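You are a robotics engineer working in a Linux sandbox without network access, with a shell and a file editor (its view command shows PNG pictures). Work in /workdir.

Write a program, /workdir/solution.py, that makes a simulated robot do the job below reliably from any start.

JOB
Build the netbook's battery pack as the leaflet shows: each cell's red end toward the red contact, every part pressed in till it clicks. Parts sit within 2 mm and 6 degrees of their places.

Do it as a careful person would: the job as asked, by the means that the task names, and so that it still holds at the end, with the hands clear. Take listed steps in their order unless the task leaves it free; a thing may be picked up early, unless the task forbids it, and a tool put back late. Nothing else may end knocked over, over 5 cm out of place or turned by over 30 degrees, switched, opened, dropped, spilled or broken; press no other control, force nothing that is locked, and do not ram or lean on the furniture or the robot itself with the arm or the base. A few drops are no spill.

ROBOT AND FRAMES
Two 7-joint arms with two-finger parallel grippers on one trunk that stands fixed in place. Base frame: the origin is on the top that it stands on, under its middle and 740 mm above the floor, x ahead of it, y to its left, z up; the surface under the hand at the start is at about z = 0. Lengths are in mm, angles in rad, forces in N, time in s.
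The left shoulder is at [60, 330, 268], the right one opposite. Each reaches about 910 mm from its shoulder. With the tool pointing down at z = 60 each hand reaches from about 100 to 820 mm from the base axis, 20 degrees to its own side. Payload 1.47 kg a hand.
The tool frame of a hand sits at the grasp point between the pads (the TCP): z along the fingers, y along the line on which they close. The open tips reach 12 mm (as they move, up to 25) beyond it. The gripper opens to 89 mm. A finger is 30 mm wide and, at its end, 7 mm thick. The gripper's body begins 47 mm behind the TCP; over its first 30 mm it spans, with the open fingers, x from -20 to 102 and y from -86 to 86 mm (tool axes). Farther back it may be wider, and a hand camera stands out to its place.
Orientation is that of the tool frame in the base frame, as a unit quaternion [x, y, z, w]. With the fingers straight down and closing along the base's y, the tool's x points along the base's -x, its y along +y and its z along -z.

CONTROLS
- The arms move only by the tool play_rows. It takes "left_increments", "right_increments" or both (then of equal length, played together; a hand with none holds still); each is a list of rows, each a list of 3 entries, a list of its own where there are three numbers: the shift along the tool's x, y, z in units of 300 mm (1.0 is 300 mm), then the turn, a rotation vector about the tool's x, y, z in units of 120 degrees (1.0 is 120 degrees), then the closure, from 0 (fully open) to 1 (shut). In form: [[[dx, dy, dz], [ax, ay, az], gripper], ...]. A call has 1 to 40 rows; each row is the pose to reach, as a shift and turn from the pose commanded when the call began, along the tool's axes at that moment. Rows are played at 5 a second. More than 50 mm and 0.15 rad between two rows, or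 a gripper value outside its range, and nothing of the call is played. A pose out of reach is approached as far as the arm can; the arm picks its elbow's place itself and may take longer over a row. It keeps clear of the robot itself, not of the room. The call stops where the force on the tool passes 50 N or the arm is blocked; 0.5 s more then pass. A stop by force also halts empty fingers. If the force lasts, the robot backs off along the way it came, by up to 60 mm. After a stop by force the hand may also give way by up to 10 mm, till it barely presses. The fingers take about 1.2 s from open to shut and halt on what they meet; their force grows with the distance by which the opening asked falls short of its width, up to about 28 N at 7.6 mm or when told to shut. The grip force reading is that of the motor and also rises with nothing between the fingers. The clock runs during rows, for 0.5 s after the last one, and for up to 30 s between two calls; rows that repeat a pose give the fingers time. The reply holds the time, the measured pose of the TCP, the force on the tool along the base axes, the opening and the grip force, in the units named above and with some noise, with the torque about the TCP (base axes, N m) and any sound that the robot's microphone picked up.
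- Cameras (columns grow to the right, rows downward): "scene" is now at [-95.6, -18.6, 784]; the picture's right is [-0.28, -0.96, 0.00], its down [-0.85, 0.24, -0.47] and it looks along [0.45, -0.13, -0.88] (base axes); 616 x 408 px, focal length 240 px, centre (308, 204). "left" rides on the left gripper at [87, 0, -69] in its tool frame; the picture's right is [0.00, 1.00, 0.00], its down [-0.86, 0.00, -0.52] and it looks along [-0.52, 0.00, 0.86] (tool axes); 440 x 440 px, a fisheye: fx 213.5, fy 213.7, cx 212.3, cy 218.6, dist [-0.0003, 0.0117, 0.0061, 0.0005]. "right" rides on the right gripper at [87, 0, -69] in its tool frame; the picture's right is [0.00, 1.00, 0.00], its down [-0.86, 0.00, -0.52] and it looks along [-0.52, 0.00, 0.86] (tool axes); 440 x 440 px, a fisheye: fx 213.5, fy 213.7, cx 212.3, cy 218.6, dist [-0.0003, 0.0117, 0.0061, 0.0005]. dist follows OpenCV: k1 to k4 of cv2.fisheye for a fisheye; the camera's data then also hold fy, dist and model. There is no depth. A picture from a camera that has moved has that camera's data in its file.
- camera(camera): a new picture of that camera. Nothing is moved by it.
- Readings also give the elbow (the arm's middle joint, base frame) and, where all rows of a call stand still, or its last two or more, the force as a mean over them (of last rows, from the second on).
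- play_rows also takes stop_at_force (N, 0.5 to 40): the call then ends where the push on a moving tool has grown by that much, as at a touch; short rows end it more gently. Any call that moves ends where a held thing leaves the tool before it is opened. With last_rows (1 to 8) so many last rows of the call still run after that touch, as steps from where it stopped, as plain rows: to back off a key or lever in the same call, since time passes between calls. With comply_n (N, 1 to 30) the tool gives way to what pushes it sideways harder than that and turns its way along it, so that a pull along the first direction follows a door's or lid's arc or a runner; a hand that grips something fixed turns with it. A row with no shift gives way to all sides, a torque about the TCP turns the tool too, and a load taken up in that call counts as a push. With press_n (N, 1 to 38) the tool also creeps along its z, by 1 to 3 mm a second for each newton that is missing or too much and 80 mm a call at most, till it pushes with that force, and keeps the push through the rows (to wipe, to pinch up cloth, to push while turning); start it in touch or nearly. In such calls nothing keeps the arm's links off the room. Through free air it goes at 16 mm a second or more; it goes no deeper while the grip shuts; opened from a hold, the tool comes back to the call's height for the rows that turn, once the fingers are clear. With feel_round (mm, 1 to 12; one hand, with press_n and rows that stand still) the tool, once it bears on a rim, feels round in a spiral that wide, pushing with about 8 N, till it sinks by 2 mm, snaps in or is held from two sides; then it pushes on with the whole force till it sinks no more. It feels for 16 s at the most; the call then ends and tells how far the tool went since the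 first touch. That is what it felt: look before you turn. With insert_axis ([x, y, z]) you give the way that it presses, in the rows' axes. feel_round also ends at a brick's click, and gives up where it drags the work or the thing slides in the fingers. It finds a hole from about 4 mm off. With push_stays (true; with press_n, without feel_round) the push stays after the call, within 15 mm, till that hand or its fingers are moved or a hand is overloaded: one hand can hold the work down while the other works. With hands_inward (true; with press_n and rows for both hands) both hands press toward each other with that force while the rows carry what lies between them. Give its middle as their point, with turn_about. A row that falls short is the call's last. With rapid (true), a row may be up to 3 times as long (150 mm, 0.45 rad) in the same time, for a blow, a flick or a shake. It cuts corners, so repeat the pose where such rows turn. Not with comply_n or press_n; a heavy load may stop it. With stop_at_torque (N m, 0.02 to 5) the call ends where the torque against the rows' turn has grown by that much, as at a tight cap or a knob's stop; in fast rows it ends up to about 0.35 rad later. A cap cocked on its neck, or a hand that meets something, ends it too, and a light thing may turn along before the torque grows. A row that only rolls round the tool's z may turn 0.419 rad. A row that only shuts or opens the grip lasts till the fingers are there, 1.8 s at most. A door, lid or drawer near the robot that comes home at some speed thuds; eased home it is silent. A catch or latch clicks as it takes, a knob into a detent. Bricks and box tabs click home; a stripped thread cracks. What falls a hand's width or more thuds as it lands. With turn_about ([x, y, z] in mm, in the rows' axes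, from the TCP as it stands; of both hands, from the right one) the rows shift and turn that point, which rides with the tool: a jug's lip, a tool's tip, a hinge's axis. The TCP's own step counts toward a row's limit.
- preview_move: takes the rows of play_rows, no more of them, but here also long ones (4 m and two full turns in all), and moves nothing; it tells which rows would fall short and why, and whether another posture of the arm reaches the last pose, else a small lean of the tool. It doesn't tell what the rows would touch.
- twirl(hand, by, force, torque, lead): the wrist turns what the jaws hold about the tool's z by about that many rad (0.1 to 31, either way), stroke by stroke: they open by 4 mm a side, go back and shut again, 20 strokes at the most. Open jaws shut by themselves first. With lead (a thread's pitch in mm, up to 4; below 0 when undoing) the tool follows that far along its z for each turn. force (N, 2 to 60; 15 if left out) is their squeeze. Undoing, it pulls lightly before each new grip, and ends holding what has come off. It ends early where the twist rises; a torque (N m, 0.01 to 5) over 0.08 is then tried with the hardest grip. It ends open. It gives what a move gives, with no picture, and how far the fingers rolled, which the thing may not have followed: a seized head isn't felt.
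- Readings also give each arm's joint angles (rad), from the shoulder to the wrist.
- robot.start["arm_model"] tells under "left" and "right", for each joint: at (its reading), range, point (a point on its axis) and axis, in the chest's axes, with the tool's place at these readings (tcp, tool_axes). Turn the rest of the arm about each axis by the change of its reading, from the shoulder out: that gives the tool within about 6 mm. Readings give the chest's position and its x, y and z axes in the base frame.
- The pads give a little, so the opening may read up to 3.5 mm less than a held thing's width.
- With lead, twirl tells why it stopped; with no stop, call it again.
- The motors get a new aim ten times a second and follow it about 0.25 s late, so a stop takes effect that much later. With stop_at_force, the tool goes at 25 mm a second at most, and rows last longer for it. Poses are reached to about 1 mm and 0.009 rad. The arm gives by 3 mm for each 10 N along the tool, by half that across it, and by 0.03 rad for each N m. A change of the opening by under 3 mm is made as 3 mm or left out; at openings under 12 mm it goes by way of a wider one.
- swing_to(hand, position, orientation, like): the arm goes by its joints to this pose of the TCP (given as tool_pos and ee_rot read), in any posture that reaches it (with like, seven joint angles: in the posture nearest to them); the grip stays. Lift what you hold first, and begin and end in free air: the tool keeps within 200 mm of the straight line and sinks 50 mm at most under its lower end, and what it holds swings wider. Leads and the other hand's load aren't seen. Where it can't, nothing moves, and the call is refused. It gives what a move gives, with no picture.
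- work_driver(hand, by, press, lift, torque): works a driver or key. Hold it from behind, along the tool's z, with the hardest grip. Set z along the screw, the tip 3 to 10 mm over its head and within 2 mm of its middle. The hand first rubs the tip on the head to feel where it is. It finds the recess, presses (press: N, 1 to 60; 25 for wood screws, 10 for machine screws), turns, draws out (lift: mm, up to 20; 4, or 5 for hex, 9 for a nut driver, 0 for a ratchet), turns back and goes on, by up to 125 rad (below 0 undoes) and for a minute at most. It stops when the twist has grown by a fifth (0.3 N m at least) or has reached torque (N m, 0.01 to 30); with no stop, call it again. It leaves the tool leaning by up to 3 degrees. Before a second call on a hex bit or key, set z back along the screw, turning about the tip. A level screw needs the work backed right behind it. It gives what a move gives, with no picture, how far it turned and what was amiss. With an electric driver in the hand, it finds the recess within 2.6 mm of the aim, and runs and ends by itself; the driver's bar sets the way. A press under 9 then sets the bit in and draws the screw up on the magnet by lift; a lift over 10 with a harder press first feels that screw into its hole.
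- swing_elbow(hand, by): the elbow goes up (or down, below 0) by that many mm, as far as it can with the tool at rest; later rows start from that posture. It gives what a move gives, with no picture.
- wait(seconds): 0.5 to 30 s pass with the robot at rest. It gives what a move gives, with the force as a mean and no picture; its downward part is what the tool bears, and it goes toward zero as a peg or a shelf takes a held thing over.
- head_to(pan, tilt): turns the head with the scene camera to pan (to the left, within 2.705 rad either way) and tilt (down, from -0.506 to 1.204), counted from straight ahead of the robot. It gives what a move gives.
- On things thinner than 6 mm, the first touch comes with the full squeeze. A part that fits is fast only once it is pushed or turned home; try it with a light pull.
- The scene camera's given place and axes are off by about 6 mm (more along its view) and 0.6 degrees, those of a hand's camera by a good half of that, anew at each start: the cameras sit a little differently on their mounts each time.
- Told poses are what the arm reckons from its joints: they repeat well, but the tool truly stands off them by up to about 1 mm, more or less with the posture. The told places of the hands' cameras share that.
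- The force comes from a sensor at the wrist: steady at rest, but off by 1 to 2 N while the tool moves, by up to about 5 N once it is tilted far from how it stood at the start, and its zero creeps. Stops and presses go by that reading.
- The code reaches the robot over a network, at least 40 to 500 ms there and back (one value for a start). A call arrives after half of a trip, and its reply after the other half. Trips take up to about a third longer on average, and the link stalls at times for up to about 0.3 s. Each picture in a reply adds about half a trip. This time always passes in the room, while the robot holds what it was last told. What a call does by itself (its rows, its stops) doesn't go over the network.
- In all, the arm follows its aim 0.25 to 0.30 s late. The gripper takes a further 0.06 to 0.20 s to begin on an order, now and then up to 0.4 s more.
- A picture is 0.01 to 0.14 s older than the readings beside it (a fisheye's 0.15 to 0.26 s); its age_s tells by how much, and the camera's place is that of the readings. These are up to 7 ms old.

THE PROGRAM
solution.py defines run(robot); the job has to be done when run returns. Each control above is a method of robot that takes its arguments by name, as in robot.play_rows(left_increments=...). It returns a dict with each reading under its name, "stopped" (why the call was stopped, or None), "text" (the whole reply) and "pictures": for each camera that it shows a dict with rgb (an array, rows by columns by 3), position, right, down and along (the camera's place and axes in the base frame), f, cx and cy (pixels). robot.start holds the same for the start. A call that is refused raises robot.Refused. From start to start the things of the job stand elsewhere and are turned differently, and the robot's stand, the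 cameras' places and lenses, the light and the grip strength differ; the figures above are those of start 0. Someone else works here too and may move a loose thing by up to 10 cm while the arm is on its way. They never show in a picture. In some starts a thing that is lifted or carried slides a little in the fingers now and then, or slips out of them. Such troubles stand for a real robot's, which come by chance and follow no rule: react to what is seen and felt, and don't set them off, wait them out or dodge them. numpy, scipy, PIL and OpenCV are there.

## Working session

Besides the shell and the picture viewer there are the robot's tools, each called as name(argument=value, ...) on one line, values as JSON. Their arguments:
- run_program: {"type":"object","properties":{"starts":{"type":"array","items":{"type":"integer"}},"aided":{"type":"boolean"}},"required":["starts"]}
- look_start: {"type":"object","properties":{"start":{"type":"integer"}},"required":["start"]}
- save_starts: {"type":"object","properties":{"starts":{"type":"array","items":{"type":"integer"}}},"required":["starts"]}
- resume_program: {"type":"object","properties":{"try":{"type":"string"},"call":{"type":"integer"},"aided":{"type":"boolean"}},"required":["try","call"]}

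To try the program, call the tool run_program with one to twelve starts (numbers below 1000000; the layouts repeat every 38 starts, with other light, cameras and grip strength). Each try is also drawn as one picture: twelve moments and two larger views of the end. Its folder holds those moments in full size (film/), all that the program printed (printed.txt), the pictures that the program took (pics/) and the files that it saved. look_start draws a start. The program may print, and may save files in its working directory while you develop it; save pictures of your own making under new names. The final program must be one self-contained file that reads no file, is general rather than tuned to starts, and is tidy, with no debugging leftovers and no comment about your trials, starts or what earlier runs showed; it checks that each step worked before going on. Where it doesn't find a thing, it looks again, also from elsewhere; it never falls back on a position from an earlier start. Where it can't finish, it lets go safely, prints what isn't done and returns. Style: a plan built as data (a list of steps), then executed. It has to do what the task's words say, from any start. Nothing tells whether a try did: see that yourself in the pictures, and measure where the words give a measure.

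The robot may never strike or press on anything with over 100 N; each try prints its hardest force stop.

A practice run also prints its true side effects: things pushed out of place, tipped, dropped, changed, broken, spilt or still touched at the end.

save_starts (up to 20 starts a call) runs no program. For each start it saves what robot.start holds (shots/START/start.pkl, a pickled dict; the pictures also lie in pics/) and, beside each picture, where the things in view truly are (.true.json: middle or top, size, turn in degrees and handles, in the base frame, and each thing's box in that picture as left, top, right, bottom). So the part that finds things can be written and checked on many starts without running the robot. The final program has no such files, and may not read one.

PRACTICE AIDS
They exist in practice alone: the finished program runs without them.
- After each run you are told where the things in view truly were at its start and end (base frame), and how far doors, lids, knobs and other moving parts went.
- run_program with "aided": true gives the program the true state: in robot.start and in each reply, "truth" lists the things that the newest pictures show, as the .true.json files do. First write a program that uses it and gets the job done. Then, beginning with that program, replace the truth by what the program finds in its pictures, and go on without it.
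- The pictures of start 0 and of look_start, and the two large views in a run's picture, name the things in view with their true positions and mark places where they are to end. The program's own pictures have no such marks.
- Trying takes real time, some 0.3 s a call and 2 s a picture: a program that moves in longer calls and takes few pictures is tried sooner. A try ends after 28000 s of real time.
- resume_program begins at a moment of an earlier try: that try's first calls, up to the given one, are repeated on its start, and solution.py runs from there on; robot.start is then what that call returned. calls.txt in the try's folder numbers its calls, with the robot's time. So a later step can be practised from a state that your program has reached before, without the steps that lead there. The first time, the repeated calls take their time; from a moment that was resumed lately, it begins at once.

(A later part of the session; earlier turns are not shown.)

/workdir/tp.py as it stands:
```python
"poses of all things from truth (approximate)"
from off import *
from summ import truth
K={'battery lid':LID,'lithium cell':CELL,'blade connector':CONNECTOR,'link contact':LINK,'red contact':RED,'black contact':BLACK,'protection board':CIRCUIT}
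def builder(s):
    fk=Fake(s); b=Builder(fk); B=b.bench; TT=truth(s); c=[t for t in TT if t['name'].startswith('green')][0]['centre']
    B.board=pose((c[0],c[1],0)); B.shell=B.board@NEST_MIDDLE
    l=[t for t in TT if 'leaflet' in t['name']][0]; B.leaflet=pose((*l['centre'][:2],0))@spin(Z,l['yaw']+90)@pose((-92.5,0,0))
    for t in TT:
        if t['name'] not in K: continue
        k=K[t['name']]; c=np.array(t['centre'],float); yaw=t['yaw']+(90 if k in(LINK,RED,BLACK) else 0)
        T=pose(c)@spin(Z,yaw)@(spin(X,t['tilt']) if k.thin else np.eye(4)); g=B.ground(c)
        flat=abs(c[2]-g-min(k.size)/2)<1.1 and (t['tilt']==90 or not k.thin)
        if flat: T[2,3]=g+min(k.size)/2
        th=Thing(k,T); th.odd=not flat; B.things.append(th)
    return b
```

```bash
cd /workdir && cat src/45_grips* src/50_rig*
```

```text
# ------------------------------------------------------------------------------------- grips

@dataclass(eq=False)
class Grip:
    """A way to hold a part."""
    tool: np.ndarray    # the tool's pose in the part's frame
    width: float
    cost: float
    gap: float = 5.     # between each finger and the part, before they close

    def boxes(self):
        """The room that the gripper takes up while it closes, in the part's frame."""
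        return self.tool @ np.concatenate([gripper(self.width)[:2], gripper(self.width + 2 * self.gap)])


def grips(kind, closing, approach, depths, shifts, pitches=(0,)):
    """Grips that close along one axis of a part and come in along another, rated by how much of it they cover."""
    size, across = np.array(kind.size), np.cross(closing, approach)
    width, found = abs(closing) @ size, []
    pad = dots(np.arange(0.5 - PAD / 2, PAD / 2), [0], tip(width) - np.arange(1.25, 20, 0.5))
    for depth, shift, pitch, sign in itertools.product(depths, shifts, pitches, (1, -1)):
        tips = across * shift + approach * (depth - abs(approach) @ size / 2 - PAD / 2 * abs(np.sin(radians(pitch))))
        tool = frame(sign * across, approach, tips) @ spin(Y, sign * pitch) @ pose(-tip(width) * Z)
        area = (abs(carry(tool, pad)) < size / 2).all(1).sum() / 2
        if area > 14:
            found.append(Grip(tool, width, 60 / area + abs(pitch) / 40))
    return found


@cache
def seating_grips(kind):
    """The grips with which a part can be put into the shell: from above, by its faces."""
    reach = {CIRCUIT: 24, LID: 30, CELL: 16}.get(kind, 14)
    upright = grips(kind, Y, -Z, [kind.depth], np.arange(-reach, reach + 1, 2))
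    return [Grip(turn @ g.tool, g.width, g.cost + (g.tool[0, 3] / reach) ** 2 * 2) for g in upright for turn in kind.turns]


def takeovers(kind, grip):
    """The seating grips that the other hand can take while this grip holds."""
    options = seating_grips(kind)
    room = clearance(np.array([g.boxes() for g in options]), grip.boxes(), 5)
    if room.max() < 1.5:
        raise Setback(f'the {kind.name} leaves the other hand no room')
    return [Grip(g.tool, g.width, g.cost + (5 - r) / 3) for g, r in zip(options, room) if r >= 1.5]


@cache
def lifting_grips(kind):
    """The grips with which a thin part that lies can be lifted and handed over: by its ends or its edges."""
    length, thickness, _ = kind.size
    found = []
    for side in (Y, -Y):
        depths, pitches = thickness - np.array([0.3, 1.3, 2.5]), (0, 15, -15, 30, -30)
        found += grips(kind, Z, -side, depths, [s * d for s in (1, -1) for d in np.arange(18, length / 2 + 4, 3)], pitches)
        if length < OPEN - 15:
            found += grips(kind, X, -side, depths, np.arange(-15, 16, 3), pitches)
    useful = []
    for grip in found:
        with suppress(Setback):
            useful.append(Grip(grip.tool, grip.width, 1 + grip.cost + min(g.cost for g in takeovers(kind, grip))))
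    return useful


@cache
def spare_grips(kind):
    """Grips that are only good for taking a part out of an awkward place and laying it down elsewhere."""
    found, size = [], np.array(kind.size)
    for closing, approach in itertools.product((X, Y, Z), (X, -X, Y, -Y, Z, -Z) if kind.thin else (-Z,)):
        width, height, breadth = closing @ size, abs(approach) @ size, abs(np.cross(closing, approach)) @ size
        if breadth and width < OPEN - 15:
            shifts = np.linspace(-1, 1, 7) * (min(breadth / 4, 25) if breadth > 20 else 12)
            depths = {min(depth, height - 0.3, 20) for depth in (height, 0.7 * height, 12 if kind is CELL else 6)}
            found += grips(kind, closing, approach, depths, shifts, range(-45, 46, 15))
    return [Grip(turn @ g.tool, g.width, 7 + g.cost) for g in found for turn in (kind.turns if kind is CELL else [np.eye(4)])]


def ways_to_pick(thing, bench):
    """The grips for which there is room where the thing is now, with their costs there."""
    kind, around, ways = thing.kind, bench.boxes([thing]), []
    options = [g for g in seating_grips(kind) + spare_grips(kind) + (lifting_grips(kind) if kind.thin else [])
               if (thing.pose @ g.tool)[2, 2] < -0.7]
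    around = around[[clearance(thing.box[None], b[None], 120) < 120 or i < 2 for i, b in enumerate(around)]]
    for gap in (5, 3, 1.5):
        options = [Grip(g.tool, g.width, g.cost, gap) for g in options]
        hands = thing.pose @ np.array([g.boxes() for g in options]).reshape(len(options), -1, 4, 4)
        under, beside = clearance(hands, around[:2], 4), clearance(hands, around[2:], 4)
        flank = np.minimum(beside, clearance(hands @ np.diag([1, 1, 0.5, 1]), around[1:2], 4))
        costs = (5 - gap) / 3 + ramp(flank, 2, 0) + 2 * np.maximum(-beside, 0) + 2 * np.maximum(-under, 0)
        ways += [Grip(g.tool, g.width, g.cost + cost + 2 * (1 + (thing.pose @ g.tool)[2, 2]), gap)
                 for g, cost, fits in zip(options, costs, (beside > -1) & (under > -1)) if fits]
        options = [g for g, cost in zip(options, costs) if cost > (5 - gap) / 3 + 0.6]
        if not options:
            break
    return ways


def ways_to_push(thing, bench):
    """Yields (pose, shift, cost) for the pushes with which the shut fingers can move a part away from what hems it in."""
    around, floor = bench.boxes([thing]), bottom(thing.box)
    heading = frame(thing.pose[:3, 2 * (abs(thing.pose[2, 0]) > 0.7)], Z, (*thing.pose[:2, 3], floor + tip(0)))
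    for face, aim, skew, (yaw, stand) in itertools.product(
            heading @ spin(Z, range(0, 360, 90)), (0, 0.8, -0.8), (0, 35, -35), ((0, PAD / 2 + 2), (90, 10))):
        depth, breadth = abs(inv(face) @ thing.box)[:2, :3].sum(1)
        way = (face @ spin(Z, skew))[:3, 0]
        for rise in (1.5, 4, 10):
            start = face @ pose((-depth - stand, aim * breadth, rise)) @ spin(Z, yaw) @ frame(X, -Z)
            path = pose(np.outer(range(0, 26, 5), way))[:, None] @ start @ gripper(0)
            if floor + rise < top(thing.box) - 2 and clearance(path, around, 1).min() > 0.5:
                room = clearance(pose([20 * way]) @ thing.box, around[top(around) > floor + 2])
                yield from ((start @ turn, 25 * way, (rise - room) / 2 + abs(skew) / 35) for turn in spin(Z, [0, 180]))
                break


def resting_pose(kind, grip):
    """The pose over the ground in which a part is best let go: a thin one flat, or else leaning so that it falls flat."""
    ways = (spin(Y, [0, 45, -45])[:, None] @ spin(X, range(0, 360, 45))).reshape(-1, 4, 4) if kind.thin else kind.turns
    height = np.full(len(ways), 9.) if kind is CELL else -bottom(ways @ kind.box)
    fall = np.maximum(-bottom(ways[:, None] @ grip.boxes()).min(1) - height - 2, 0)
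    best = ((ways @ grip.tool)[:, 2, 2] + fall / 10 + kind.thin * (abs(ways[:, 2, 2]) ** 3 + abs(ways[:, 2, 0]))).argmin()
    return pose((height + fall)[best] * Z) @ ways[best]
# ------------------------------------------------------------------------ moving and looking

class Rig:
    """Both arms and their cameras, moved so that they keep clear of the bench and of each other."""

    def __init__(self, robot):
        self.robot, self.bench, self.dice = robot, Bench(), np.random.default_rng(0)
        self.clicks = 0     # heard since the part in question was picked up
        self.barred = []    # the swings that the robot has refused, or made in its own way
        self.arms = [Arm(side, robot.start, self.call) for side in ('left', 'right')]

    def call(self, control, **arguments):
        try:
            reply = getattr(self.robot, control)(**arguments)
        except self.robot.Refused as refusal:
            raise Refusal(f'{control} was refused: {refusal}') from None
        self.clicks += sum('snap' in line for line in reply['text'].splitlines() if 'heard' in line)
        if 'left_tool_pos' in reply:
            for arm in self.arms:
                arm.read(reply)
        for arm in self.arms:
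            if arm.load and (arm.width < 2 or f'{arm.side} hand): the held thing left' in (reply['stopped'] or '')):
                lost, part, arm.load = arm.load, arm.pose @ arm.held, None
                lost.doubtful = True
                lost.pose = frame(part[:3, 0], Z, (*part[:2, 3], self.bench.ground(place(part)) + lost.kind.size[2] / 2))
                self.bench.things.append(lost)
                raise Setback(f'the {lost.kind.name} slipped out of the {arm.side} hand')
        return reply

    def other(self, arm):
        return self.arms[arm is self.arms[0]]

    def room(self, arm, joints, hand, obstacles):
        """How much room the arm has in these postures."""
        body = arm.body(joints, hand)
        return np.minimum(clearance(body[..., 1:, :, :], obstacles), clearance(body[..., 5:, :, :], body[..., :2, :, :]))

    def reachable(self, arm, targets, costs, hand, obstacles, margin):
        """Yields (cost, index, joints) for targets at which the arm has room, the cheap ones first."""
        order = np.argsort(costs, kind='stable')
        order = order[np.isfinite(costs[order])]
        for start in range(0, len(order), 200):
            some = order[start:start + 200]
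            some = some[clearance(targets[some, None] @ hand, obstacles, margin) >= margin]
            if len(some):
                joints, awkward = arm.postures(targets[some])
                total = awkward + costs[some, None]
                for _ in range(40):
                    i, j = np.unravel_index(total.argmin(), total.shape)
                    if np.isinf(total[i, j]):
                        break
                    if self.room(arm, joints[i, j], hand, obstacles) >= margin:
                        yield total[i, j], some[i], joints[i, j]
                        total[i] = np.inf
                    total[i, abs(joints[i] - joints[i, j]).max(-1) < 0.05] = np.inf

    def passable(self, arm, start, end, obstacles, margin):
        """Whether one swing leads from a posture to another; it may leave and enter tight places."""
        span = abs(end - start).max()
        share = np.linspace(0, 1, 3 + int(span / 0.03))
        path = start + np.outer(share, end - start)
        line = place(arm.tcp(path))
        if (any(abs(np.r_[start, end] - swing).max() < 0.25 for swing in self.barred)
                or norm(line - line[0] - np.outer(share, line[-1] - line[0]), axis=1).max() > 170
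                or line[:, 2].min() < line[[0, -1], 2].min() - 40):
            return False
        room = self.room(arm, path, arm.hand(), obstacles)
        needed = np.minimum(room[0] + 20 * span * share, room[-1] + 20 * span * (1 - share)) - 1.5
        return (room >= np.minimum(needed, margin)).all()

    def route(self, arm, goal, obstacles, detours=0):
        """Postures that lead to the goal with the fewest swings, or None; so many random `detours` are tried as well."""
        ends = np.array([arm.joints, goal])
        stops = [s for lift in ((0, 0, 25), (0, 0, 70), (-40, 0, 150), (0, 0, 280))
                 for s in arm.solve(pose(lift) @ arm.tcp(ends), ends)]
        stops += [*arm.solve(arm.tcp(ends) @ pose(-110 * Z), ends), *np.c_[ends[::-1, 0], ends[:, 1:]], PARKED]
        stops += [start + lift for start in (arm.joints, ends.mean(0), goal)
                  for lift in ((0, -0.3, 0, -0.1, 0, 0, 0), (0, -0.6, 0, -0.5, 0, 0, 0))] + arm.trail[:-7:-1]
        stops += [*arm.joints + self.dice.normal(size=(detours, 7)) * np.linspace(0.1, 0.6, detours)[:, None]]
        margin = 4 if detours else 12
        stops = [s for s in stops if arm.allows(s) and self.room(arm, s, arm.hand(), obstacles) > margin - 3]
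        routes = [[arm.joints]]
        for route in routes:
            if self.passable(arm, route[-1], goal, obstacles, margin):
                return route[1:] + [goal]
            ways = [self.passable(arm, route[-1], stop, obstacles, margin) for stop in stops]
            routes += [route + [stop] for stop, way in zip(stops, ways) if way]
            stops = [stop for stop, way in zip(stops, ways) if not way]
        return None

    def travel(self, arm, joints, target, obstacles, detours=0):
        """Swings to a posture, if there is a way that the robot accepts."""
        for _ in range(5):
            route = self.route(arm, joints, obstacles, detours)
            if not route:
                break
            for stop in route:
                swing = np.r_[arm.joints, stop]
                with suppress(Refusal):
                    arm.swing(stop, target if stop is joints else arm.tcp(stop))
                    if stop is joints:
                        return True
                    if abs(arm.joints - stop).max() < 0.3:
                        continue
                self.barred.append(swing)
                break
        return False

    def obstacles(self, arm):
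        return np.array([*self.bench.boxes(), *self.other(arm).boxes(), STRAYS])

    def go(self, arm, targets, costs, reserved=()):
        """Takes the arm to the best of the targets to which there is a way."""
        obstacles = np.array([*self.obstacles(arm), *reserved])
        options = itertools.islice(self.reachable(arm, targets, costs, arm.hand(), obstacles, 15), 15)
        return any(self.travel(arm, joints, targets[index], obstacles) for _, index, joints in options)

    def openings(self, arm, targets, costs, back, obstacles):
        """Yields (cost, index, joints) for postures `back` mm before targets that the arm can then slide to."""
        for cost, index, joints in self.reachable(arm, targets, costs, PALM, obstacles, 4):
            joints = arm.solve(targets[index] @ pose(-back * Z), joints)
            if not np.isnan(joints).any() and self.room(arm, joints, PALM, obstacles) > 4:
                yield cost, index, joints

    def approach(self, arm, targets, costs, back):
        """Takes the arm to `back` mm before the best of the targets; gives that target's index."""
        obstacles = self.obstacles(arm)
        for _, index, joints in itertools.islice(self.openings(arm, targets, costs, back, obstacles[:-1]), 60):
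            if (self.room(arm, joints, arm.hand(), obstacles[:-1]) > 2
                    and self.travel(arm, joints, targets[index] @ pose(-back * Z), obstacles)):
                return index
        raise Setback(f'the {arm.side} hand cannot get there')

    def park(self, arm, posture=PARKED):
        """Takes the arm out of the way, after the other one if that hems it in."""
        def parked(one):
            return (min(abs(one.joints - posture).max(), abs(one.joints - RAISED).max()) < 0.2
                    or any(self.travel(one, posture, one.tcp(posture), self.obstacles(one), detours) for detours in (0, 60)))

        if not (parked(arm) or parked(self.other(arm)) and parked(arm)):
            raise Setback(f'the {arm.side} arm cannot make way')

    def shoot(self, arm):
        self.call('wait', seconds=0.5)
        picture = self.call('camera', camera=arm.side)['pictures'][arm.side]
        cover = np.concatenate([arm.pose @ gripper(arm.width)[:-1], self.other(arm).body(
            self.other(arm).joints, gripper(self.other(arm).width))])
        return Shot(picture, arm.pose, arm.mount, cover)

    def look(self, arm, points, liking, cover, distances, reserved=()):
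        """Takes a picture of the points from where `liking` (a cost for each direction to the camera) is best."""
        leans = [(0, 0)] + list(itertools.product((28, 55), range(0, 360, 45)))
        turns = np.array([spin(Z, way) @ spin(Y, lean) @ spin(Z, yaw - way) @ frame(X, -Z)
                          for lean, way in leans for yaw in range(0, 360, 30)])
        rays = unit(np.array([(x, y, 1) for x in (-0.45, 0, 0.45) for y in (0, -0.3, -0.65)]))
        turn, ray, distance = (np.array(v) for v in zip(*itertools.product(turns, rays, distances)))
        back = -((turn @ arm.mount.pose)[:, :3, :3] @ ray[..., None])[..., 0]
        eyes = points.mean(0) + back * distance[:, None]
        targets = pose(eyes - place(turn @ arm.mount.pose)) @ turn
        turning = np.arccos(np.clip((np.einsum('nij,ij->n', turn[:, :3, :3], arm.pose[:3, :3]) - 1) / 2, -1, 1))
        costs = liking(back) + 2 * (1 + turn[:, 2, 2]) + 3 * (1 - ray[:, 2]) + distance / 60 + 0.3 * turning
        sight = unit((points - eyes[:, None]) @ (turn @ arm.mount.pose)[:, :3, :3])
        costs += 12 * (crosses(points, eyes[:, None], cover) | (sight[..., 2] < 0.55) | (sight[..., 1] > 0.15)).mean(-1)
        if not self.go(arm, targets, costs, reserved):
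            raise Setback(f'the {arm.side} hand finds no place to look from')
        return self.shoot(arm)

    def survey(self, arm):
        """Pictures of the arm's half of the bench, from above."""
        shots = []
        for x, y in ((70, 340), (-150, 340), (-150, 110), (70, 110)):
            patch = dots((x - 100, x, x + 100), arm.sign * y + np.array([-120, 0, 120]), [BOARD_TOP])
            with suppress(Setback):
                shots.append(self.look(arm, carry(self.bench.board, patch), lambda way: 20 * (1 - way[:, 2]),
                                       self.bench.furniture(), (240, 290)))
        return shots

    def circle(self, arm):
        """Pictures of the shell, with the hand turned about its own axis from one to the next."""
        if not self.go(arm, self.bench.shell @ frame(X, -Z, (0, 0, 130))[None], np.zeros(1)):
            raise Setback(f'the {arm.side} hand does not reach the shell')
        shots, start, joints = [], arm.pose, arm.joints
        for wrist in (-2.1, 0, 2.1):
            turned = np.r_[joints[:6], wrist]
            if self.travel(arm, turned, start @ inv(arm.tcp(joints)) @ arm.tcp(turned), self.obstacles(arm)):
                shots.append(self.shoot(arm))
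        return shots
```

```bash
cd /workdir && cat src/40_arm* && cat o2.py show.sh
```

```text
# -------------------------------------------------------------------------------------- arms

OPEN = 89.
PAD = 30.
LINKS = np.array([box(-56, 56, -62, 100, -113, 50), box(-48, 48, -50, 115, -48, 200),  # from the shoulder,
                  box(-45, 97, -72, 45, 190, 338), box(-65, 97, -102, 42, 248, 470),    # the arm stretched up
                  box(-65, 15, -88, 42, 460, 678), box(-140, 15, -50, 50, 585, 735)])


def tip(width):
    """How far the finger tips reach beyond the TCP at this opening."""
    return np.sqrt(55 ** 2 - (width / 2 - 9) ** 2) - 29.6


def gripper(width):
    """The gripper as boxes in the tool frame; the first four are the fingers."""
    y, z = width / 2, tip(width)
    side = [(7, 0, 6), (12.5, 6, 48), (32, 38, 62), (54, 54, 92)]
    fingers = [box(-PAD / 2, PAD / 2, s * y, s * (y + out), z - a, z - b) for out, a, b in side for s in (1, -1)]
    return np.array(fingers + [box(-38, 38, -52, 52, -150, -45), box(-58, -33, -20, 20, -123, -85),
                               box(30, 110, -22, 22, -105, -60)])


PALM = gripper(OPEN)[8:]
PARKED = np.array([0, -0.6, 0, 2.0, 0, 1.8, 0])     # joint angles at which an arm is out of the way,
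RAISED = np.array([0, -0.6, 0, 1.0, 0, 1.6, 0])     # and at which it leaves room on its own side too


class Arm:
    """One arm: its kinematics, its readings and its elementary moves."""

    def __init__(self, side, start, call):
        self.side, self.call, model = side, call, start['arm_model'][side]
        chest = frame(start['chest axes'][0], start['chest axes'][2], start['chest position'])
        self.limits, self.reference = np.array(model['range']) + (0.15, -0.15), np.array(model['at'])
        self.limits[0], self.limits[5, 0] = (-1.9, 1.9), 0.3    # clear of the pole, and with the wrist bent one way
        self.pivots, self.axes = carry(chest, np.array(model['point'])), unit(model['axis'] @ chest[:3, :3].T)
        self.twists = np.zeros((7, 4, 4))
        self.twists[:, :3, :3] = np.cross(np.eye(3), self.axes[:, None])
        self.twists[:, :3, 3] = np.cross(self.pivots, self.axes)
        self.tool = chest @ frame(model['tool_axes'][0], model['tool_axes'][2], model['tcp'])
        self.shoulder = self.pivots[1]
        self.sign = np.sign(self.shoulder[1])
        self.sense = np.sign(self.axes[0, 2])     # the left arm is the mirror image of the right one
        self.links = inv(self.chain(np.zeros(7))[:6]) @ pose(self.shoulder) @ np.diag([1, self.sense, 1, 1]) @ LINKS
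        self.load = self.held = None    # the thing in the fingers, and its pose in the tool's frame
        self.read(start)
        self.mount = Guess(inv(self.pose) @ told_place(start['pictures'][side]), (2.5, 2.5, 6, 0.35, 0.35, 0.35))
        self.asked, self.trail = self.width, []     # the opening last asked for, the postures swung from

    def read(self, reply):
        self.pose = pose(reply[self.side + '_tool_pos'], Rotation.from_quat(reply[self.side + '_ee_rot']).as_rotvec())
        self.joints, self.force, self.torque, self.width = (
            np.array(reply[f'{self.side}_{name}']) for name in ('joint angles', 'ft_force', 'wrist_torque', 'width'))

    def chain(self, joints):
        """How each link has moved from where it is in the arm's model."""
        angle = (joints - self.reference)[..., None, None]
        out = np.eye(4) + np.sin(angle) * self.twists + (1 - np.cos(angle)) * (self.twists @ self.twists)
        for i in range(1, 7):
            out[..., i, :, :] = out[..., i - 1, :, :] @ out[..., i, :, :]
        return out

    def tcp(self, joints):
        return self.chain(joints)[..., 6, :, :] @ self.tool

    def body(self, joints, hand):
        """The boxes of the links, followed by the boxes `hand`, which are given in the tool frame."""
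        chain = self.chain(joints)
        return np.concatenate([chain[..., :6, :, :] @ self.links, chain[..., 6:, :, :] @ self.tool @ hand], -3)

    def solve(self, targets, seeds):
        """Joint angles that reach the targets, with the third joint as in the seeds; NaN where there are none."""
        joints = np.array(np.broadcast_to(seeds, np.broadcast_shapes(targets.shape[:-2] + (7,), seeds.shape)))
        free = [0, 1, 3, 4, 5]
        for _ in range(14):
            chain = self.chain(joints)
            tcp, links = chain[..., 6, :, :] @ self.tool, chain[..., free, :, :]
            axes, pivots = ((links[..., :3, :3] @ v[free, :, None])[..., 0] for v in (self.axes, self.pivots))
            levers = place(tcp)[..., None, :] - pivots - place(links)
            rates = np.concatenate([np.cross(axes, levers) / 300, np.cross(axes, tcp[..., None, :3, 2])], -1)
            miss = np.concatenate([place(targets - tcp) / 300, (targets - tcp)[..., :3, 2]], -1)
            step = np.linalg.solve(rates @ rates.swapaxes(-1, -2) + 1e-3 * np.eye(5), rates @ miss[..., None])[..., 0]
            joints[..., free] += step / np.maximum(1, abs(step).max(-1, keepdims=True) / 0.5)
        left = inv(self.tcp(joints)) @ targets
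        joints[..., 6] += np.arctan2(left[..., 1, 0], left[..., 0, 0]) * np.sign(self.axes[6] @ self.tool[:3, 2])
        joints = (joints + np.pi) % (2 * np.pi) - np.pi
        joints[(norm(miss, axis=-1) > 0.005) | ~self.allows(joints)] = np.nan
        return joints

    def allows(self, joints):
        return ((joints > self.limits[:, 0]) & (joints < self.limits[:, 1])).all(-1)

    def postures(self, targets):
        """For each target a few postures, and how awkward each of them is to take up."""
        wrist = place(targets) - 240 * targets[:, :3, 2] - self.shoulder
        seeds = np.array([[-third, 0.2, third, 1.7, fifth, 1.3, 0]
                          for third in (0, 0.6, -0.6, 1.2, -1.2) for fifth in (0, 1.4, -1.4)])
        seeds = seeds + np.outer(self.sense * np.arctan2(wrist[:, 1], wrist[:, 0]), np.eye(7)[0])[:, None]
        joints = self.solve(targets[:, None], seeds)
        cost = (joints[..., 2] ** 2 + 0.15 * joints[..., 4] ** 2 + 2 * ramp(joints[..., 5], 0.6, 0.3)
                + 3 * ramp(abs(joints[..., 6]), 2.4, 3) + 3 * ramp(joints[..., 3], 2.65, 3)
                + 0.3 * abs(joints - self.joints).max(-1))
        return joints, np.nan_to_num(cost, nan=np.inf)

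    def hand(self):
        """The gripper and what it holds, as boxes in the tool frame."""
        own = gripper(self.width)
        return np.concatenate([own, [self.held @ self.load.kind.box]]) if self.load else own

    def boxes(self):
        return self.body(self.joints, self.hand())

    def swing(self, joints, target):
        self.trail.append(self.joints)
        reply = self.call('swing_to', hand=self.side, position=place(target).tolist(), like=joints.tolist(),
                          orientation=Rotation.from_matrix(target[:3, :3]).as_quat().tolist())
        if reply['stopped']:
            raise Setback(f'the {self.side} arm was stopped: {reply["stopped"]}')

    def slide(self, target, step=25., **manner):
        """Moves in a straight line; `manner` holds further arguments for play_rows."""
        by = offset(self.pose, target)
        count = int(np.clip(np.ceil(max(norm(by[:3]) / step, norm(by[3:]) / 0.1)), 1, 40))
        steps = [inv(self.pose) @ moved(self.pose, by * (k + 1) / count) for k in range(count)]
        rows = [[(place(s) / 300).tolist(), (turn_of(s) / radians(120)).tolist(),
                 float(np.clip(1 - self.asked / OPEN, 0, 1))] for s in steps]
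        self.call('play_rows', **{self.side + '_increments': rows}, **manner)

    def settle(self, target):
        """Moves to a pose nearby, and corrects what is left of the way; small moves overshoot, so by halves."""
        self.slide(target, stop_at_force=6)
        for _ in range(2):
            left = offset(self.pose, target)
            if norm(left[:2]) > 0.5 or norm(left[3:]) > 0.015:
                self.slide(moved(self.pose, left / 2), stop_at_force=6)

    def grip(self, width):
        self.asked = width
        self.slide(self.pose)

    def grasp(self):
        return Grip(inv(self.held), self.load.kind.size[abs(self.held[1, :3]).argmax()], 0)

    def release(self, gap):
        """Opens the fingers by `gap` on each side; gives the thing that they held."""
        thing, width, self.load = self.load, self.grasp().width, None
        self.grip(width + 2 * gap)
        return thing

    def withdraw(self, distance):
        self.slide(self.pose @ pose(-distance * Z), step=12)
from tp import *
import sys
for s in map(int,sys.argv[1:]):
    b=builder(s); line=''
    for a in b.arms[::-1]: b.park(a)
    home=[(a.pose,a.joints) for a in b.arms]
    for t in list(b.bench.things):
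        tag=f" {t.kind.name[:4]}{place(t.pose)[:2].round().astype(int).tolist()}{'*' if t.odd else ''}"
        W=ways_to_pick(t,b.bench)
        if not W: line+=tag+':NOWAY'; continue
        res=[]
        for a in b.handier(t):
            for x,(p,j) in zip(b.arms,home):
                for y in (x,b.robot.A[x.side]): y.pose,y.joints=p,j
            try:
                st='raise'; b.park(b.other(a),RAISED if a.sign*t.pose[1,3]<-120 else PARKED)
                st='look'; b.look(a,corners(t.box),lambda way:12*abs(way[:,2]-.87),b.bench.boxes([t]),(135,160,200))
                a.grip(W[0].width+10)
                st='appr'; i=b.approach(a,t.pose@[w.tool for w in W],2*np.array([w.cost for w in W]),40); j=a.joints
                st='park'; b.park(a); res.append(f'{a.side[0]}ok'+('FAR' if a.sign*t.pose[1,3]<-60 else '')+(f'c{W[i].cost:.0f}' if W[i].cost>6 else '')+(f'{j[2:6].round(1)}' if j[5]<0.45 else '')); break
            except Setback as e: res.append(a.side[0]+'-'+st)
        if len(res)>1 or len(res[0])>3: line+=tag+':'+','.join(res)
    if line: print(s,line,flush=True)
#!/bin/bash
# show.sh run from to [grep -v pattern]
awk -v a=$2 -v b=$3 '{n=substr($1,2)+0; if(n>=a&&n<=b) print}' /workdir/runs/$1/log.txt | grep -vE "${4:-^$}" | cut -c1-${W:-170}
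```

```bash
cd /workdir && cat src/30_vision*
```

```text
# ------------------------------------------------------------------------------------ seeing

SURE = 0.25     # how clearly a mark has to show before it is relied on
MAT = np.array([60., 95., 72.])
COLOURS = {     # how like each colour a pixel is, from its warmth, its greenness and its lightness
    'green': lambda warm, green, light: ramp(green, 0.03, 0.1) * ramp(warm, 0.15, 0.05),
    'grey': lambda warm, green, light: ramp(np.hypot(green, warm / 2), 0.11, 0.05) * ramp(light, 50, 130),
    'white': lambda warm, green, light: ramp(np.hypot(green, warm / 3), 0.12, 0.07) * ramp(light, 60, 200),
    'light': lambda warm, green, light: np.log(light),
    'black': lambda warm, green, light: ramp(green, 0.11, 0.05) * ramp(light, 110, 45),
    'red': lambda warm, green, light: ramp(warm, 0.12, 0.3) * ramp(green, -0.04, -0.12),
    'yellow': lambda warm, green, light: ramp(warm, 0.14, 0.3) * ramp(green, 0, 0.05),
    'blue': lambda warm, green, light: ramp(warm, -0.14, -0.3) * ramp(green, -0.14, -0.09),
    'cell': lambda warm, green, light: ramp(green, 0, -0.11),
    'lacquer': lambda warm, green, light: ramp(green, 0.15, 0.2) * ramp(warm, 0.08, 0.03),
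    'circuit': lambda warm, green, light: cv2.morphologyEx(
        ramp(green - 0.7 * warm, 0.155, 0.125) * ramp(green, 0.04, 0.075) * ramp(warm, 0.1, 0.05),
        cv2.MORPH_OPEN, np.ones((3, 3))),
}


@dataclass(eq=False)
class Guess:
    """A pose known only roughly, to within `slack` (mm along, then degrees about its own axes).

    If it is the pose of something that can be seen, `shape` and `blind` are those of its kind."""
    pose: np.ndarray
    slack: tuple
    shape: dict = None
    blind: tuple = ()

    def __post_init__(self):
        self.prior = self.pose


class Shot:
    """A picture, and the place from which it was taken."""

    def __init__(self, picture, told, mount, cover):
        self.picture, self.told, self.mount, self.cover = picture, told, mount, cover
        self.wobble = Guess(np.eye(4), (0.4, 0.4, 0.4, 0.1, 0.1, 0.1))
        rgb = picture['rgb'].astype(np.float32)
        red, green, blue = rgb.transpose(2, 0, 1)
        mat = rgb[(green > 1.25 * red) & (green > 1.1 * blue) & (green > 30)]
        self.rgb = rgb * np.float32(MAT / np.median(mat, 0) if len(mat) > 1000 else 1)
        red, green, blue = cv2.GaussianBlur(self.rgb, (0, 0), 0.6).transpose(2, 0, 1)
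        total = red + green + blue + 6
        self.tones = (red - blue) / total, (green - (red + blue) / 2) / total, total / 3
        self.maps = {}

    @property
    def camera(self):
        return self.told @ self.mount.pose @ self.wobble.pose

    def likeness(self, colour):
        if colour not in self.maps:
            self.maps[colour] = COLOURS[colour](*self.tones).astype(np.float32)
        return self.maps[colour]

    def project(self, points):
        lens, local = self.picture, carry(inv(self.camera), points)
        if 'dist' in lens:
            angle = np.arctan2(norm(local[..., :2], axis=-1), local[..., 2])[..., None]
            flat = unit(local[..., :2]) * angle * np.polyval([*lens['dist'][::-1], 1], angle ** 2)
        else:
            flat = local[..., :2] / np.maximum(local[..., 2:], 1)
        return flat * (lens['f'], lens.get('fy', lens['f'])) + (lens['cx'], lens['cy'])

    def sees(self, points, cover=()):
        pixels, size = self.project(points), np.array(self.rgb.shape[1::-1])
        seen = ((pixels > 5) & (pixels < size - 6)).all(-1)
        if 'dist' in self.picture:
            seen &= norm(pixels - size / 2, axis=-1) < 0.5 * size[0]
        seen[seen] = ~crosses(points[seen], place(self.camera), np.array([*self.cover, *cover]))
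        return seen

    @staticmethod
    def sample(image, pixels):
        return cv2.remap(image, pixels.astype(np.float32), None, cv2.INTER_LINEAR, borderMode=cv2.BORDER_REPLICATE)

    def outline(self, body, colour, cover):
        """Points on the visible outline of a body's pieces of one colour, and for each the direction that leads out of it."""
        eye, points, normals, cones = place(self.camera), [np.zeros((0, 3))], [np.zeros((0, 3))], []
        blind = [body.pose @ b for b in body.blind]
        for piece in body.shape[colour]:
            vertices = np.vstack([carry(body.pose, piece), eye])
            if blind and crosses(vertices[:-1], eye, np.array(blind)).all():
                continue
            hull = ConvexHull(vertices)
            facing = (hull.simplices == len(piece)).any(1)
            cones.append(hull.equations[facing])
            for (a, b, _), plane in zip(vertices[np.sort(hull.simplices[facing])], cones[-1]):
                count = int(min(norm(b - a) / 2, 40)) + 1
                points.append(a + np.outer((np.arange(count) + 0.5) / count, b - a))
                normals.append(np.tile(plane[:3], (count, 1)))
        points, normals = np.vstack(points), np.vstack(normals)
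        beside = points + 1.5 * normals
        free = self.sees(beside, cover) & self.sees(points, [*cover, *blind])
        for cone in cones:
            free &= (beside @ cone[:, :3].T + cone[:, 3]).max(1) > 0
        return points[free], normals[free]

    def edges(self, colour, points, normals, reach):
        """How far (mm) outward of each point the colour ends, how clear that edge is, and a pixel's size there."""
        pixels = self.project(points)
        way = self.project(points + normals) - pixels
        grain = 1 / norm(way, axis=1)
        span = int(2 * (reach / np.median(grain) + 1))
        steps = np.arange(-span - 6, span + 7) / 2
        line = pixels[:, None] + unit(way)[:, None] * steps[:, None]
        like, rgb = self.sample(self.likeness(colour), line), self.sample(self.rgb, line)
        fall = cv2.filter2D(like, -1, np.array([[1, 1, 1, 1, 1, 0, 0, 0, -1, -1, -1, -1, -1]]) / 5)[:, 6:-6]
        change = cv2.filter2D(rgb, -1, np.array([[1, 2, 2, 0, -2, -2, -1]]) / 5)[:, 6:-6]
        if colour not in ('grey', 'black'):     # a change of shade alone counts for little
            hue = unit(np.einsum('nt,ntc->nc', like, rgb))[:, None]
            change = change - 0.85 * hue * (change * hue).sum(-1, keepdims=True)
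        change = norm(change, axis=-1)
        steps, rows = steps[6:-6], np.arange(len(points))
        score = np.maximum(fall, 0) * np.sqrt(change) * np.exp(-(2 * steps / span) ** 2)
        close = abs(steps - steps[score.argmax(1), None]) <= 1.5
        peak = np.maximum(change * close - 0.7 * (change * close).max(1, keepdims=True), 0) + 1e-6 * close
        return peak @ steps / peak.sum(1) * grain, np.maximum(fall[rows, score.argmax(1)], 0), grain


def adjust(bodies, shots, cover, reaches=(5, 3, 1.5, 1, 1), lenses=()):
    """Moves the bodies and the `lenses` till the outlines lie on the edges in the pictures."""
    guesses = [*bodies, *lenses]
    slots = {guess: slice(6 * i, 6 * i + 6) for i, guess in enumerate(guesses)}
    stiffness = np.concatenate([np.r_[g.slack[:3], radians(g.slack[3:])] for g in guesses]) ** -2.
    for reach in reaches:
        matrix = np.diag(stiffness)
        pull = stiffness * np.concatenate([offset(np.eye(4), inv(g.pose) @ g.prior) for g in guesses])
        for body, colour, shot in ((b, c, s) for b in bodies for c in b.shape for s in shots):
            points, normals = shot.outline(body, colour, cover)
            if len(points) < 3:
                continue
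            miss, clear, grain = shot.edges(colour, points, normals, reach)
            rates = np.zeros((len(points), len(pull)))
            for guess, at in ((body, body.pose), (shot.mount, shot.camera), (shot.wobble, shot.camera)):
                if guess in slots:
                    way = normals @ at[:3, :3] * (1 if guess is body else -1)
                    rates[:, slots[guess]] = np.hstack([way, np.cross(carry(inv(at), points), way)])
            weights = clear ** 2 / grain ** 2 / (1 + (miss / (0.4 * reach * np.maximum(1, grain))) ** 2)
            matrix += rates.T * weights @ rates
            pull += rates.T * weights @ miss
        step = np.linalg.solve(matrix, pull)
        for guess, slot in slots.items():
            guess.pose = guess.pose @ pose(*step[slot].reshape(2, 3))


def support(body, shots, cover):
    """How well the pictures bear out a body's outline, from 0 to 1."""
    total, weight = 0., 5.
    for colour, shot in itertools.product(body.shape, shots):
        points, normals = shot.outline(body, colour, cover)
        if len(points) >= 3:
            miss, clear, grain = shot.edges(colour, points, normals, 1.5)
            total += (clear / (1 + (miss / grain) ** 2) / grain).sum()
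            weight += (1 / grain).sum()
    return total / weight


def rectangles(view, size, band, turns):
    """For each pixel of a view, how well a rectangle fits there, and at which of the turns it fits best."""
    half = int(norm(size) / 2 + band) + 1
    along, across = np.mgrid[-half:half + 1, -half:half + 1]
    scores = []
    for turn in radians(turns):
        depth = np.minimum(size[0] / 2 - abs(along * np.cos(turn) + across * np.sin(turn)),
                           size[1] / 2 - abs(across * np.cos(turn) - along * np.sin(turn)))
        inside, outside = (depth > 0) & (depth < band), (depth < 0) & (depth > -band)
        scores.append(cv2.filter2D(view, -1, np.float32(inside / inside.sum() - outside / outside.sum())))
    return np.max(scores, 0), turns[np.argmax(scores, 0)]


def told_place(picture):
    return frame(picture['right'], picture['along'], picture['position'])


def find_board(picture):
    """The work board's pose, roughly, or None."""
    shot = Shot(picture, told_place(picture), Guess(np.eye(4), ()), [])
    points = dots(np.arange(-50, 800, 5), np.arange(-800, 800, 5), [BOARD_TOP]).reshape(170, 320, 3)
    view = shot.sample(shot.likeness('green'), shot.project(points))
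    scores, turns = rectangles(view, 2 * BOARD.diagonal()[:2] / 5, 5, np.arange(-20, 21, 2))
    best = np.unravel_index(scores.argmax(), scores.shape)
    return pose(points[best] * (1, 1, 0)) @ spin(Z, turns[best]) if scores[best] > 0.2 else None


def sightings(kind, colour, shot, ground, region, cover):
    """Yields (score, place, turn) for what may be a part of this kind, within a region (x0, x1, y0, y1)."""
    length, width, height = sorted(kind.size, reverse=True)
    grain = 1.5 if width < 30 else 3
    xs, ys = (np.arange(low - length / 2, high + length / 2, grain) for low, high in np.reshape(region, (2, 2)))
    points = np.stack(np.meshgrid(xs, ys, 0., indexing='ij'), -1)[:, :, 0]
    points[..., 2] = ground(points) + (height / 2 if kind is CELL else height)
    coarse = points[::3, ::3]
    steep = unit(place(shot.camera) - coarse)[..., 2] > 0.55
    steep[steep] = shot.sees(coarse[steep], cover)
    if not steep.any():
        return []
    seen = steep.repeat(3, 0).repeat(3, 1)[:len(xs), :len(ys)]
    window = np.ix_(seen.any(1), seen.any(0))
    points, seen = points[window], seen[window]
    view = shot.sample(shot.likeness(colour), shot.project(points)) * np.float32(seen)
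    scores, turns = rectangles(view, np.array([length, width]) / grain, 7 / grain if kind is CIRCUIT else 4.5 / grain,
                               np.arange(0, 180, min(12, 600 / length)))
    peaks = (scores == cv2.dilate(scores, np.ones((9, 9)))) & (scores > 0.2)
    return zip(scores[peaks], points[peaks], turns[peaks])


def views_of(spot, shots):
    """The nearest few of the pictures that show a spot from above."""
    views = [shot for shot in shots if unit(place(shot.camera) - spot)[2] > 0.55 and shot.sees(spot[None])[0]]
    return sorted(views, key=lambda shot: norm(place(shot.camera) - spot))[:4]


def near(spot, boxes):
    return boxes[norm(place(boxes) - spot, axis=1) < 250]


def rests(kind, spot, turn, eye, ground):
    """The ways in which a part may rest that was seen at this spot: lying, standing or leaning."""
    lying, height = spin(X, 90) if kind.thin else np.eye(4), min(kind.size)
    ways = [(lying, ground + height / 2, (5, 0.3, 5, 0.7, 10, 0.7) if kind.thin else (5, 5, 0.3, 0.7, 0.7, 10))]
    if kind.thin:
        ways.append((np.eye(4), ground + kind.size[2] / 2, (5, 5, 0.3, 0.7, 0.7, 10)))
    leans = [*spin(X, [0] if kind is CELL else [0, 35, -35]), *spin(Y, np.array([900, -900]) / kind.size[0])]
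    ways += [(lean @ lying, (ground + BOARD_TOP + height) / 2 + rise, (5, 5, 5, 0.1 if kind is CELL else 20, 20, 20))
             for rise in (0, 9) for lean in leans]
    return [(pose(eye + (spot - eye) * (z - eye[2]) / (spot[2] - eye[2])) @ spin(Z, turn) @ way, slack) for way, z, slack in ways]


def props(kind, spot, shots, cover):
    """Yields the ways in which a short part may be propped up near a spot: along the lump of its colour that two pictures show."""
    if kind.size[0] > 100:
        return
    steps = np.arange(-54, 55, 3)
    points = spot * (1, 1, 0) + dots(steps, steps, range(1, 60, 3)).reshape(len(steps), len(steps), -1, 3)
    votes = np.zeros(points.shape[:3])
    for shot in views_of(spot, shots):
        pixels = shot.project(points).reshape(len(steps), -1, 2)
        like = shot.sample(shot.likeness(next(iter(kind.shape))), pixels).reshape(votes.shape)
        votes[like > 0.3] += like[like > 0.3] * shot.sees(points[like > 0.3], near(spot, cover))
    solid = votes > max(1.1, 0.6 * votes.max())
    labels = ndimage.label(ndimage.binary_dilation(solid), np.ones((3, 3, 3)))[0]
    if solid.sum() > 15:
        lump = points[solid & (labels == np.bincount(labels[solid]).argmax())]
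        axes = np.linalg.eigh(np.cov(lump.T))[1]
        for roll in spin(X, [0, 45, 90, 135] if kind.thin else [0]):
            yield frame(axes[:, 2], axes[:, 1], lump.mean(0)) @ roll, (8, 8, 8, 0.1 if kind is CELL else 25, 25, 25)


def berths(kind, bench):
    """The poses that a part has in the holders that are made for it."""
    if kind is CELL:
        return [(bench.board @ pose((*c[:2, 3], 26)) @ spin(Z, 90), (4, 0.5, 0.3, 0.1, 1, 1)) for c in CRADLES]
    return [(bench.board @ pose((*h[:2, 3], 24.5)) @ spin(Z, turn + 90 * (h[1, 1] > h[0, 0])), (1, 1, 0.3, 3, 1, 2))
            for h in HOLDERS if abs(2 * h.diagonal()[:2].max() - kind.size[0] - 7) < 2 for turn in (0, 180)]


def orient(kind, at, shots, cover):
    """The pose of a part, turned round if its mark says so, and how sure that is (0 to 1)."""
    mark = kind.mark
    if not mark:
        return at, 0.

    def share(way, shot, points, measure=np.mean):
        points = carry(way, points)
        seen = shot.sees(points, [*cover, *(way @ b for b in mark.screen)])
        return measure(shot.sample(shot.likeness(mark.colour), shot.project(points)[None])[0][seen]) if seen.sum() > 1 else np.nan

    shots = [shot for shot in shots if not kind.thin or abs(unit(place(shot.camera - at)) @ at[:3, 1]) > 0.3]
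    ways, shares = [at, *at @ mark.flips], []
    for way in ways:
        likes = [share(way, shot, mark.points) - (0 if mark.foil is None else share(way, shot, mark.foil, partial(np.quantile, q=0.7))) for shot in shots]
        shares.append(np.mean([like for like in likes if not np.isnan(like)] or 0.4))
    sure = np.ptp(np.sort(shares)[-2:])
    return ways[np.argmax(shares)] if sure > SURE * (kind is CIRCUIT) else at, sure


def sag(at, shot):
    """How far (mm) a contact's metal strip lies below the middle of its face; it is 0.25 mm nearer to the foot.

    It is 0 where this cannot be told, for want of the green mat on both sides of the contact."""
    face, steps, middles = 2.1 * np.sign(carry(inv(at), place(shot.camera))[1]), np.arange(-2, 2.01, 0.1), []
    beside = carry(at, dots(range(-18, 19), [face], (-12, 12)))
    if shot.sample(shot.likeness('green'), shot.project(beside)[None]).mean() < 0.75:
        return 0.
    for half, xs, tint in ((9.3, np.arange(-18, 18.1, 0.5), (1, -0.7, 0)),      # the mat has none of this tint
                           (4.35, np.r_[-16.5:-14:0.5, -6:6:0.5, 14.5:17:0.5], (0, 0, 1))):
        lines = [carry(at, dots(xs, [face], side * (half + steps))).reshape(len(xs), -1, 3) for side in (1, -1)]
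        fall = -np.gradient([shot.sample(shot.rgb, shot.project(line)).mean(0) @ tint for line in lines], axis=1)
        fall *= np.sign(fall.sum())
        peak = np.maximum(fall - 0.3 * fall.max(1, keepdims=True), 0) + 1e-9
        middles.append(np.subtract(*(peak @ steps / peak.sum(1))) / 2)
    return middles[0] - middles[1]


def fit(kind, start, slack, shots, bench, cover):
    """A part fitted to the pictures from a rough pose, and how well they bear it out."""
    views, cover = views_of(place(start), shots), near(place(start), cover)
    guess = kind.guess(orient(kind, start, views, cover)[0], slack)
    adjust([guess], views, cover, (6, 4, 3, 2, 1))
    thing, score = Thing(kind, orient(kind, guess.pose, views, cover)[0]), support(guess, views, cover)
    if not kind.mark:           # the rim of an empty holder looks like a contact's metal strip
        score = min(score, 2 * support(Guess(guess.pose, (), dict([*kind.shape.items()][:1])), views, cover))
    if max(slack[:3]) <= 4:     # it is in a berth, where the protection board shows little but its dark faces
        score *= 1.8 if kind is CIRCUIT else 1
    else:                       # it should rest on something, and not be inside it
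        gaps = np.array([clearance(thing.box[None], under, 5) for under in (*(bench.board @ ROOM[:2])[:, None], cover)])
        score *= 1 - 0.3 * ramp(gaps.min(), -1.5, -5)
        if min(slack[:3]) > 1:
            score *= 0.95 - 0.04 * np.sort(abs(gaps))[:2].sum()
    return score, thing


def find(kind, shots, bench, region, known, count=1, starts=(), seats=()):
    """The parts of a kind that the pictures show in a region, apart from the `known` things: (support, thing)."""
    cover = bench.clutter([t for t in bench.things if t not in known])
    tall = [*bench.furniture()[2:], *(t.box for t in known)]
    if kind is LID and not any(t.seated for t in known):    # the empty shell looks like the lid
        tall.append(bench.shell @ block((60, 234, 110)))
    ground = partial(bench.ground, things=[t for t in known if t.kind is not kind])
    colours = list(kind.shape)[:2 if kind is CIRCUIT else 1]
    seen = [(*s, shot) for shot in shots for colour in colours for s in sightings(kind, colour, shot, ground, region, tall)]
    tries = [[(start, (5, 5, 5, 0.1 if kind is CELL else 10, 10, 10))] for start in starts]
    tries += [[(seat @ pose(Z), (1.5, 1, 1.5, 0.1 if kind is CELL else 3, 2, 1))] for seat in seats]
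    tries += [[b] for b in berths(kind, bench) if (np.reshape(region, (2, 2)) - b[0][:2, 3:]).prod(1).max() < 0]
    spots = []      # the clearest ones; those on top of other things count for less
    for _, spot, turn, shot in sorted(seen, key=lambda s: -s[0] / (1 + (ground(s[1]) > bench.ground(s[1])))):
        if len(spots) < 2 * count + 2 and all(norm(spot - other) > 8 for other in spots):
            spots.append(spot)
            tries.append(itertools.chain(rests(kind, spot, turn, place(shot.camera), ground(spot)), props(kind, spot, shots, cover)))
    found = []
    for ways in tries:
        for number, (start, slack) in enumerate(ways):
            if number > 1 and len(distinct([f for f in found if f[0] > 0.6], known)) >= count:
                break
            found.append(fit(kind, start, slack, shots, bench, cover))
    return distinct([f for f in found if f[0] > 0.2], known)[:count]


def distinct(found, known):
    """Those of the (support, thing) pairs that overlap neither a better one nor a known thing, the best first."""
    best = []
    for score, thing in sorted(found, key=lambda f: -f[0]):
        if all(clearance(thing.box[None], other.box[None]) > -3 for other in [*known, *(b[1] for b in best)]):
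            best.append((score, thing))
    return best


def calibrate(shots, board):
    """Finds the cameras' places on the hands from their pictures of the fixtures; gives the board's pose."""
    mounts = list({shot.mount: 0 for shot in shots})
    guess = Guess(board, (20, 20, 0.01, 0.01, 0.01, 2), {'green': tops([BOARD])})
    adjust([guess], shots, (), (35, 25, 15, 10, 6, 4), mounts)
    guess.shape['grey'] = tops([*NEST_MIDDLE @ TRAY, *NEST, *HOLDERS])
    adjust([guess], shots, (), (6, 4, 3, 2), mounts)
    adjust([guess], shots, (), (1.5, 1, 1), mounts + [shot.wobble for shot in shots])
    return guess.pose, support(guess, shots, ())


def find_leaflet(shots, board):
    """The pose of the leaflet, which stands somewhere behind the work board."""
    guesses = [Guess(board @ pose((175, y, 0)), (10, 30, 0.01, 0.01, 0.01, 2), {'white': [corners(LEAF)]})
               for y in range(-90, 91, 30)]
    for guess in guesses:
        adjust([guess], shots, (), (20, 12, 8, 4, 2))
    return max(guesses, key=lambda guess: support(guess, shots, ())).pose
```

```bash
cd /workdir && cat ed.py && awk 'length>125 {print FILENAME":"FNR": "length}' src/* && export OMP_NUM_THREADS=1 OPENBLAS_NUM_THREADS=1 && (python3 o2.py 0 10 12 14 16 > /tmp/o2a.txt 2>&1 & python3 o2.py 22 30 32 34 35 > /tmp/o2b.txt 2>&1; wait; cat /tmp/o2a.txt /tmp/o2b.txt)
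```

```text
def sub(f,a,b):
    f=[x for x in __import__('glob').glob('src/*.py')+__import__('glob').glob('*.py') if x.startswith(('src/'+f,f))][0]
    s=open(f).read(); assert s.count(a)>=1,(f,a); open(f,'w').write(s.replace(a,b,1))
src/20_things.py:97: 130
src/30_vision.py:82: 126
src/30_vision.py:231: 130
src/30_vision.py:235: 131
src/30_vision.py:271: 130
src/30_vision.py:276: 154
src/30_vision.py:334: 133
src/45_grips.py:74: 126
src/60_skills.py:119: 129
src/60_skills.py:185: 127
src/60_skills.py:224: 128
src/60_skills.py:228: 128
src/60_skills.py:242: 128
src/60_skills.py:247: 134
src/60_skills.py:274: 141
src/60_skills.py:347: 127
0  red [333, 157]:lokc6 blad[127, 38]:lokc8
10  yell[420, 53]:rokc7 yell[415, 301]*:lokc7 cell[167, -327]:lokFAR blad[200, 189]:rokFAR
12  yell[450, 30]*:lokc9 cell[116, -223]:rokc8
14  cell[203, -298]:lokFAR
16  blad[141, 263]:lokc11
22  blad[116, 127]:rokFAR
30  cell[397, -223]:lokFAR cell[164, -293]:lokFAR
34  cell[158, -310]:lokFARc8
35  cell[355, -441]:rokc7 cell[144, -195]:lokFAR cell[45, -184]:lokFAR blad[116, -16]:rokc9
```

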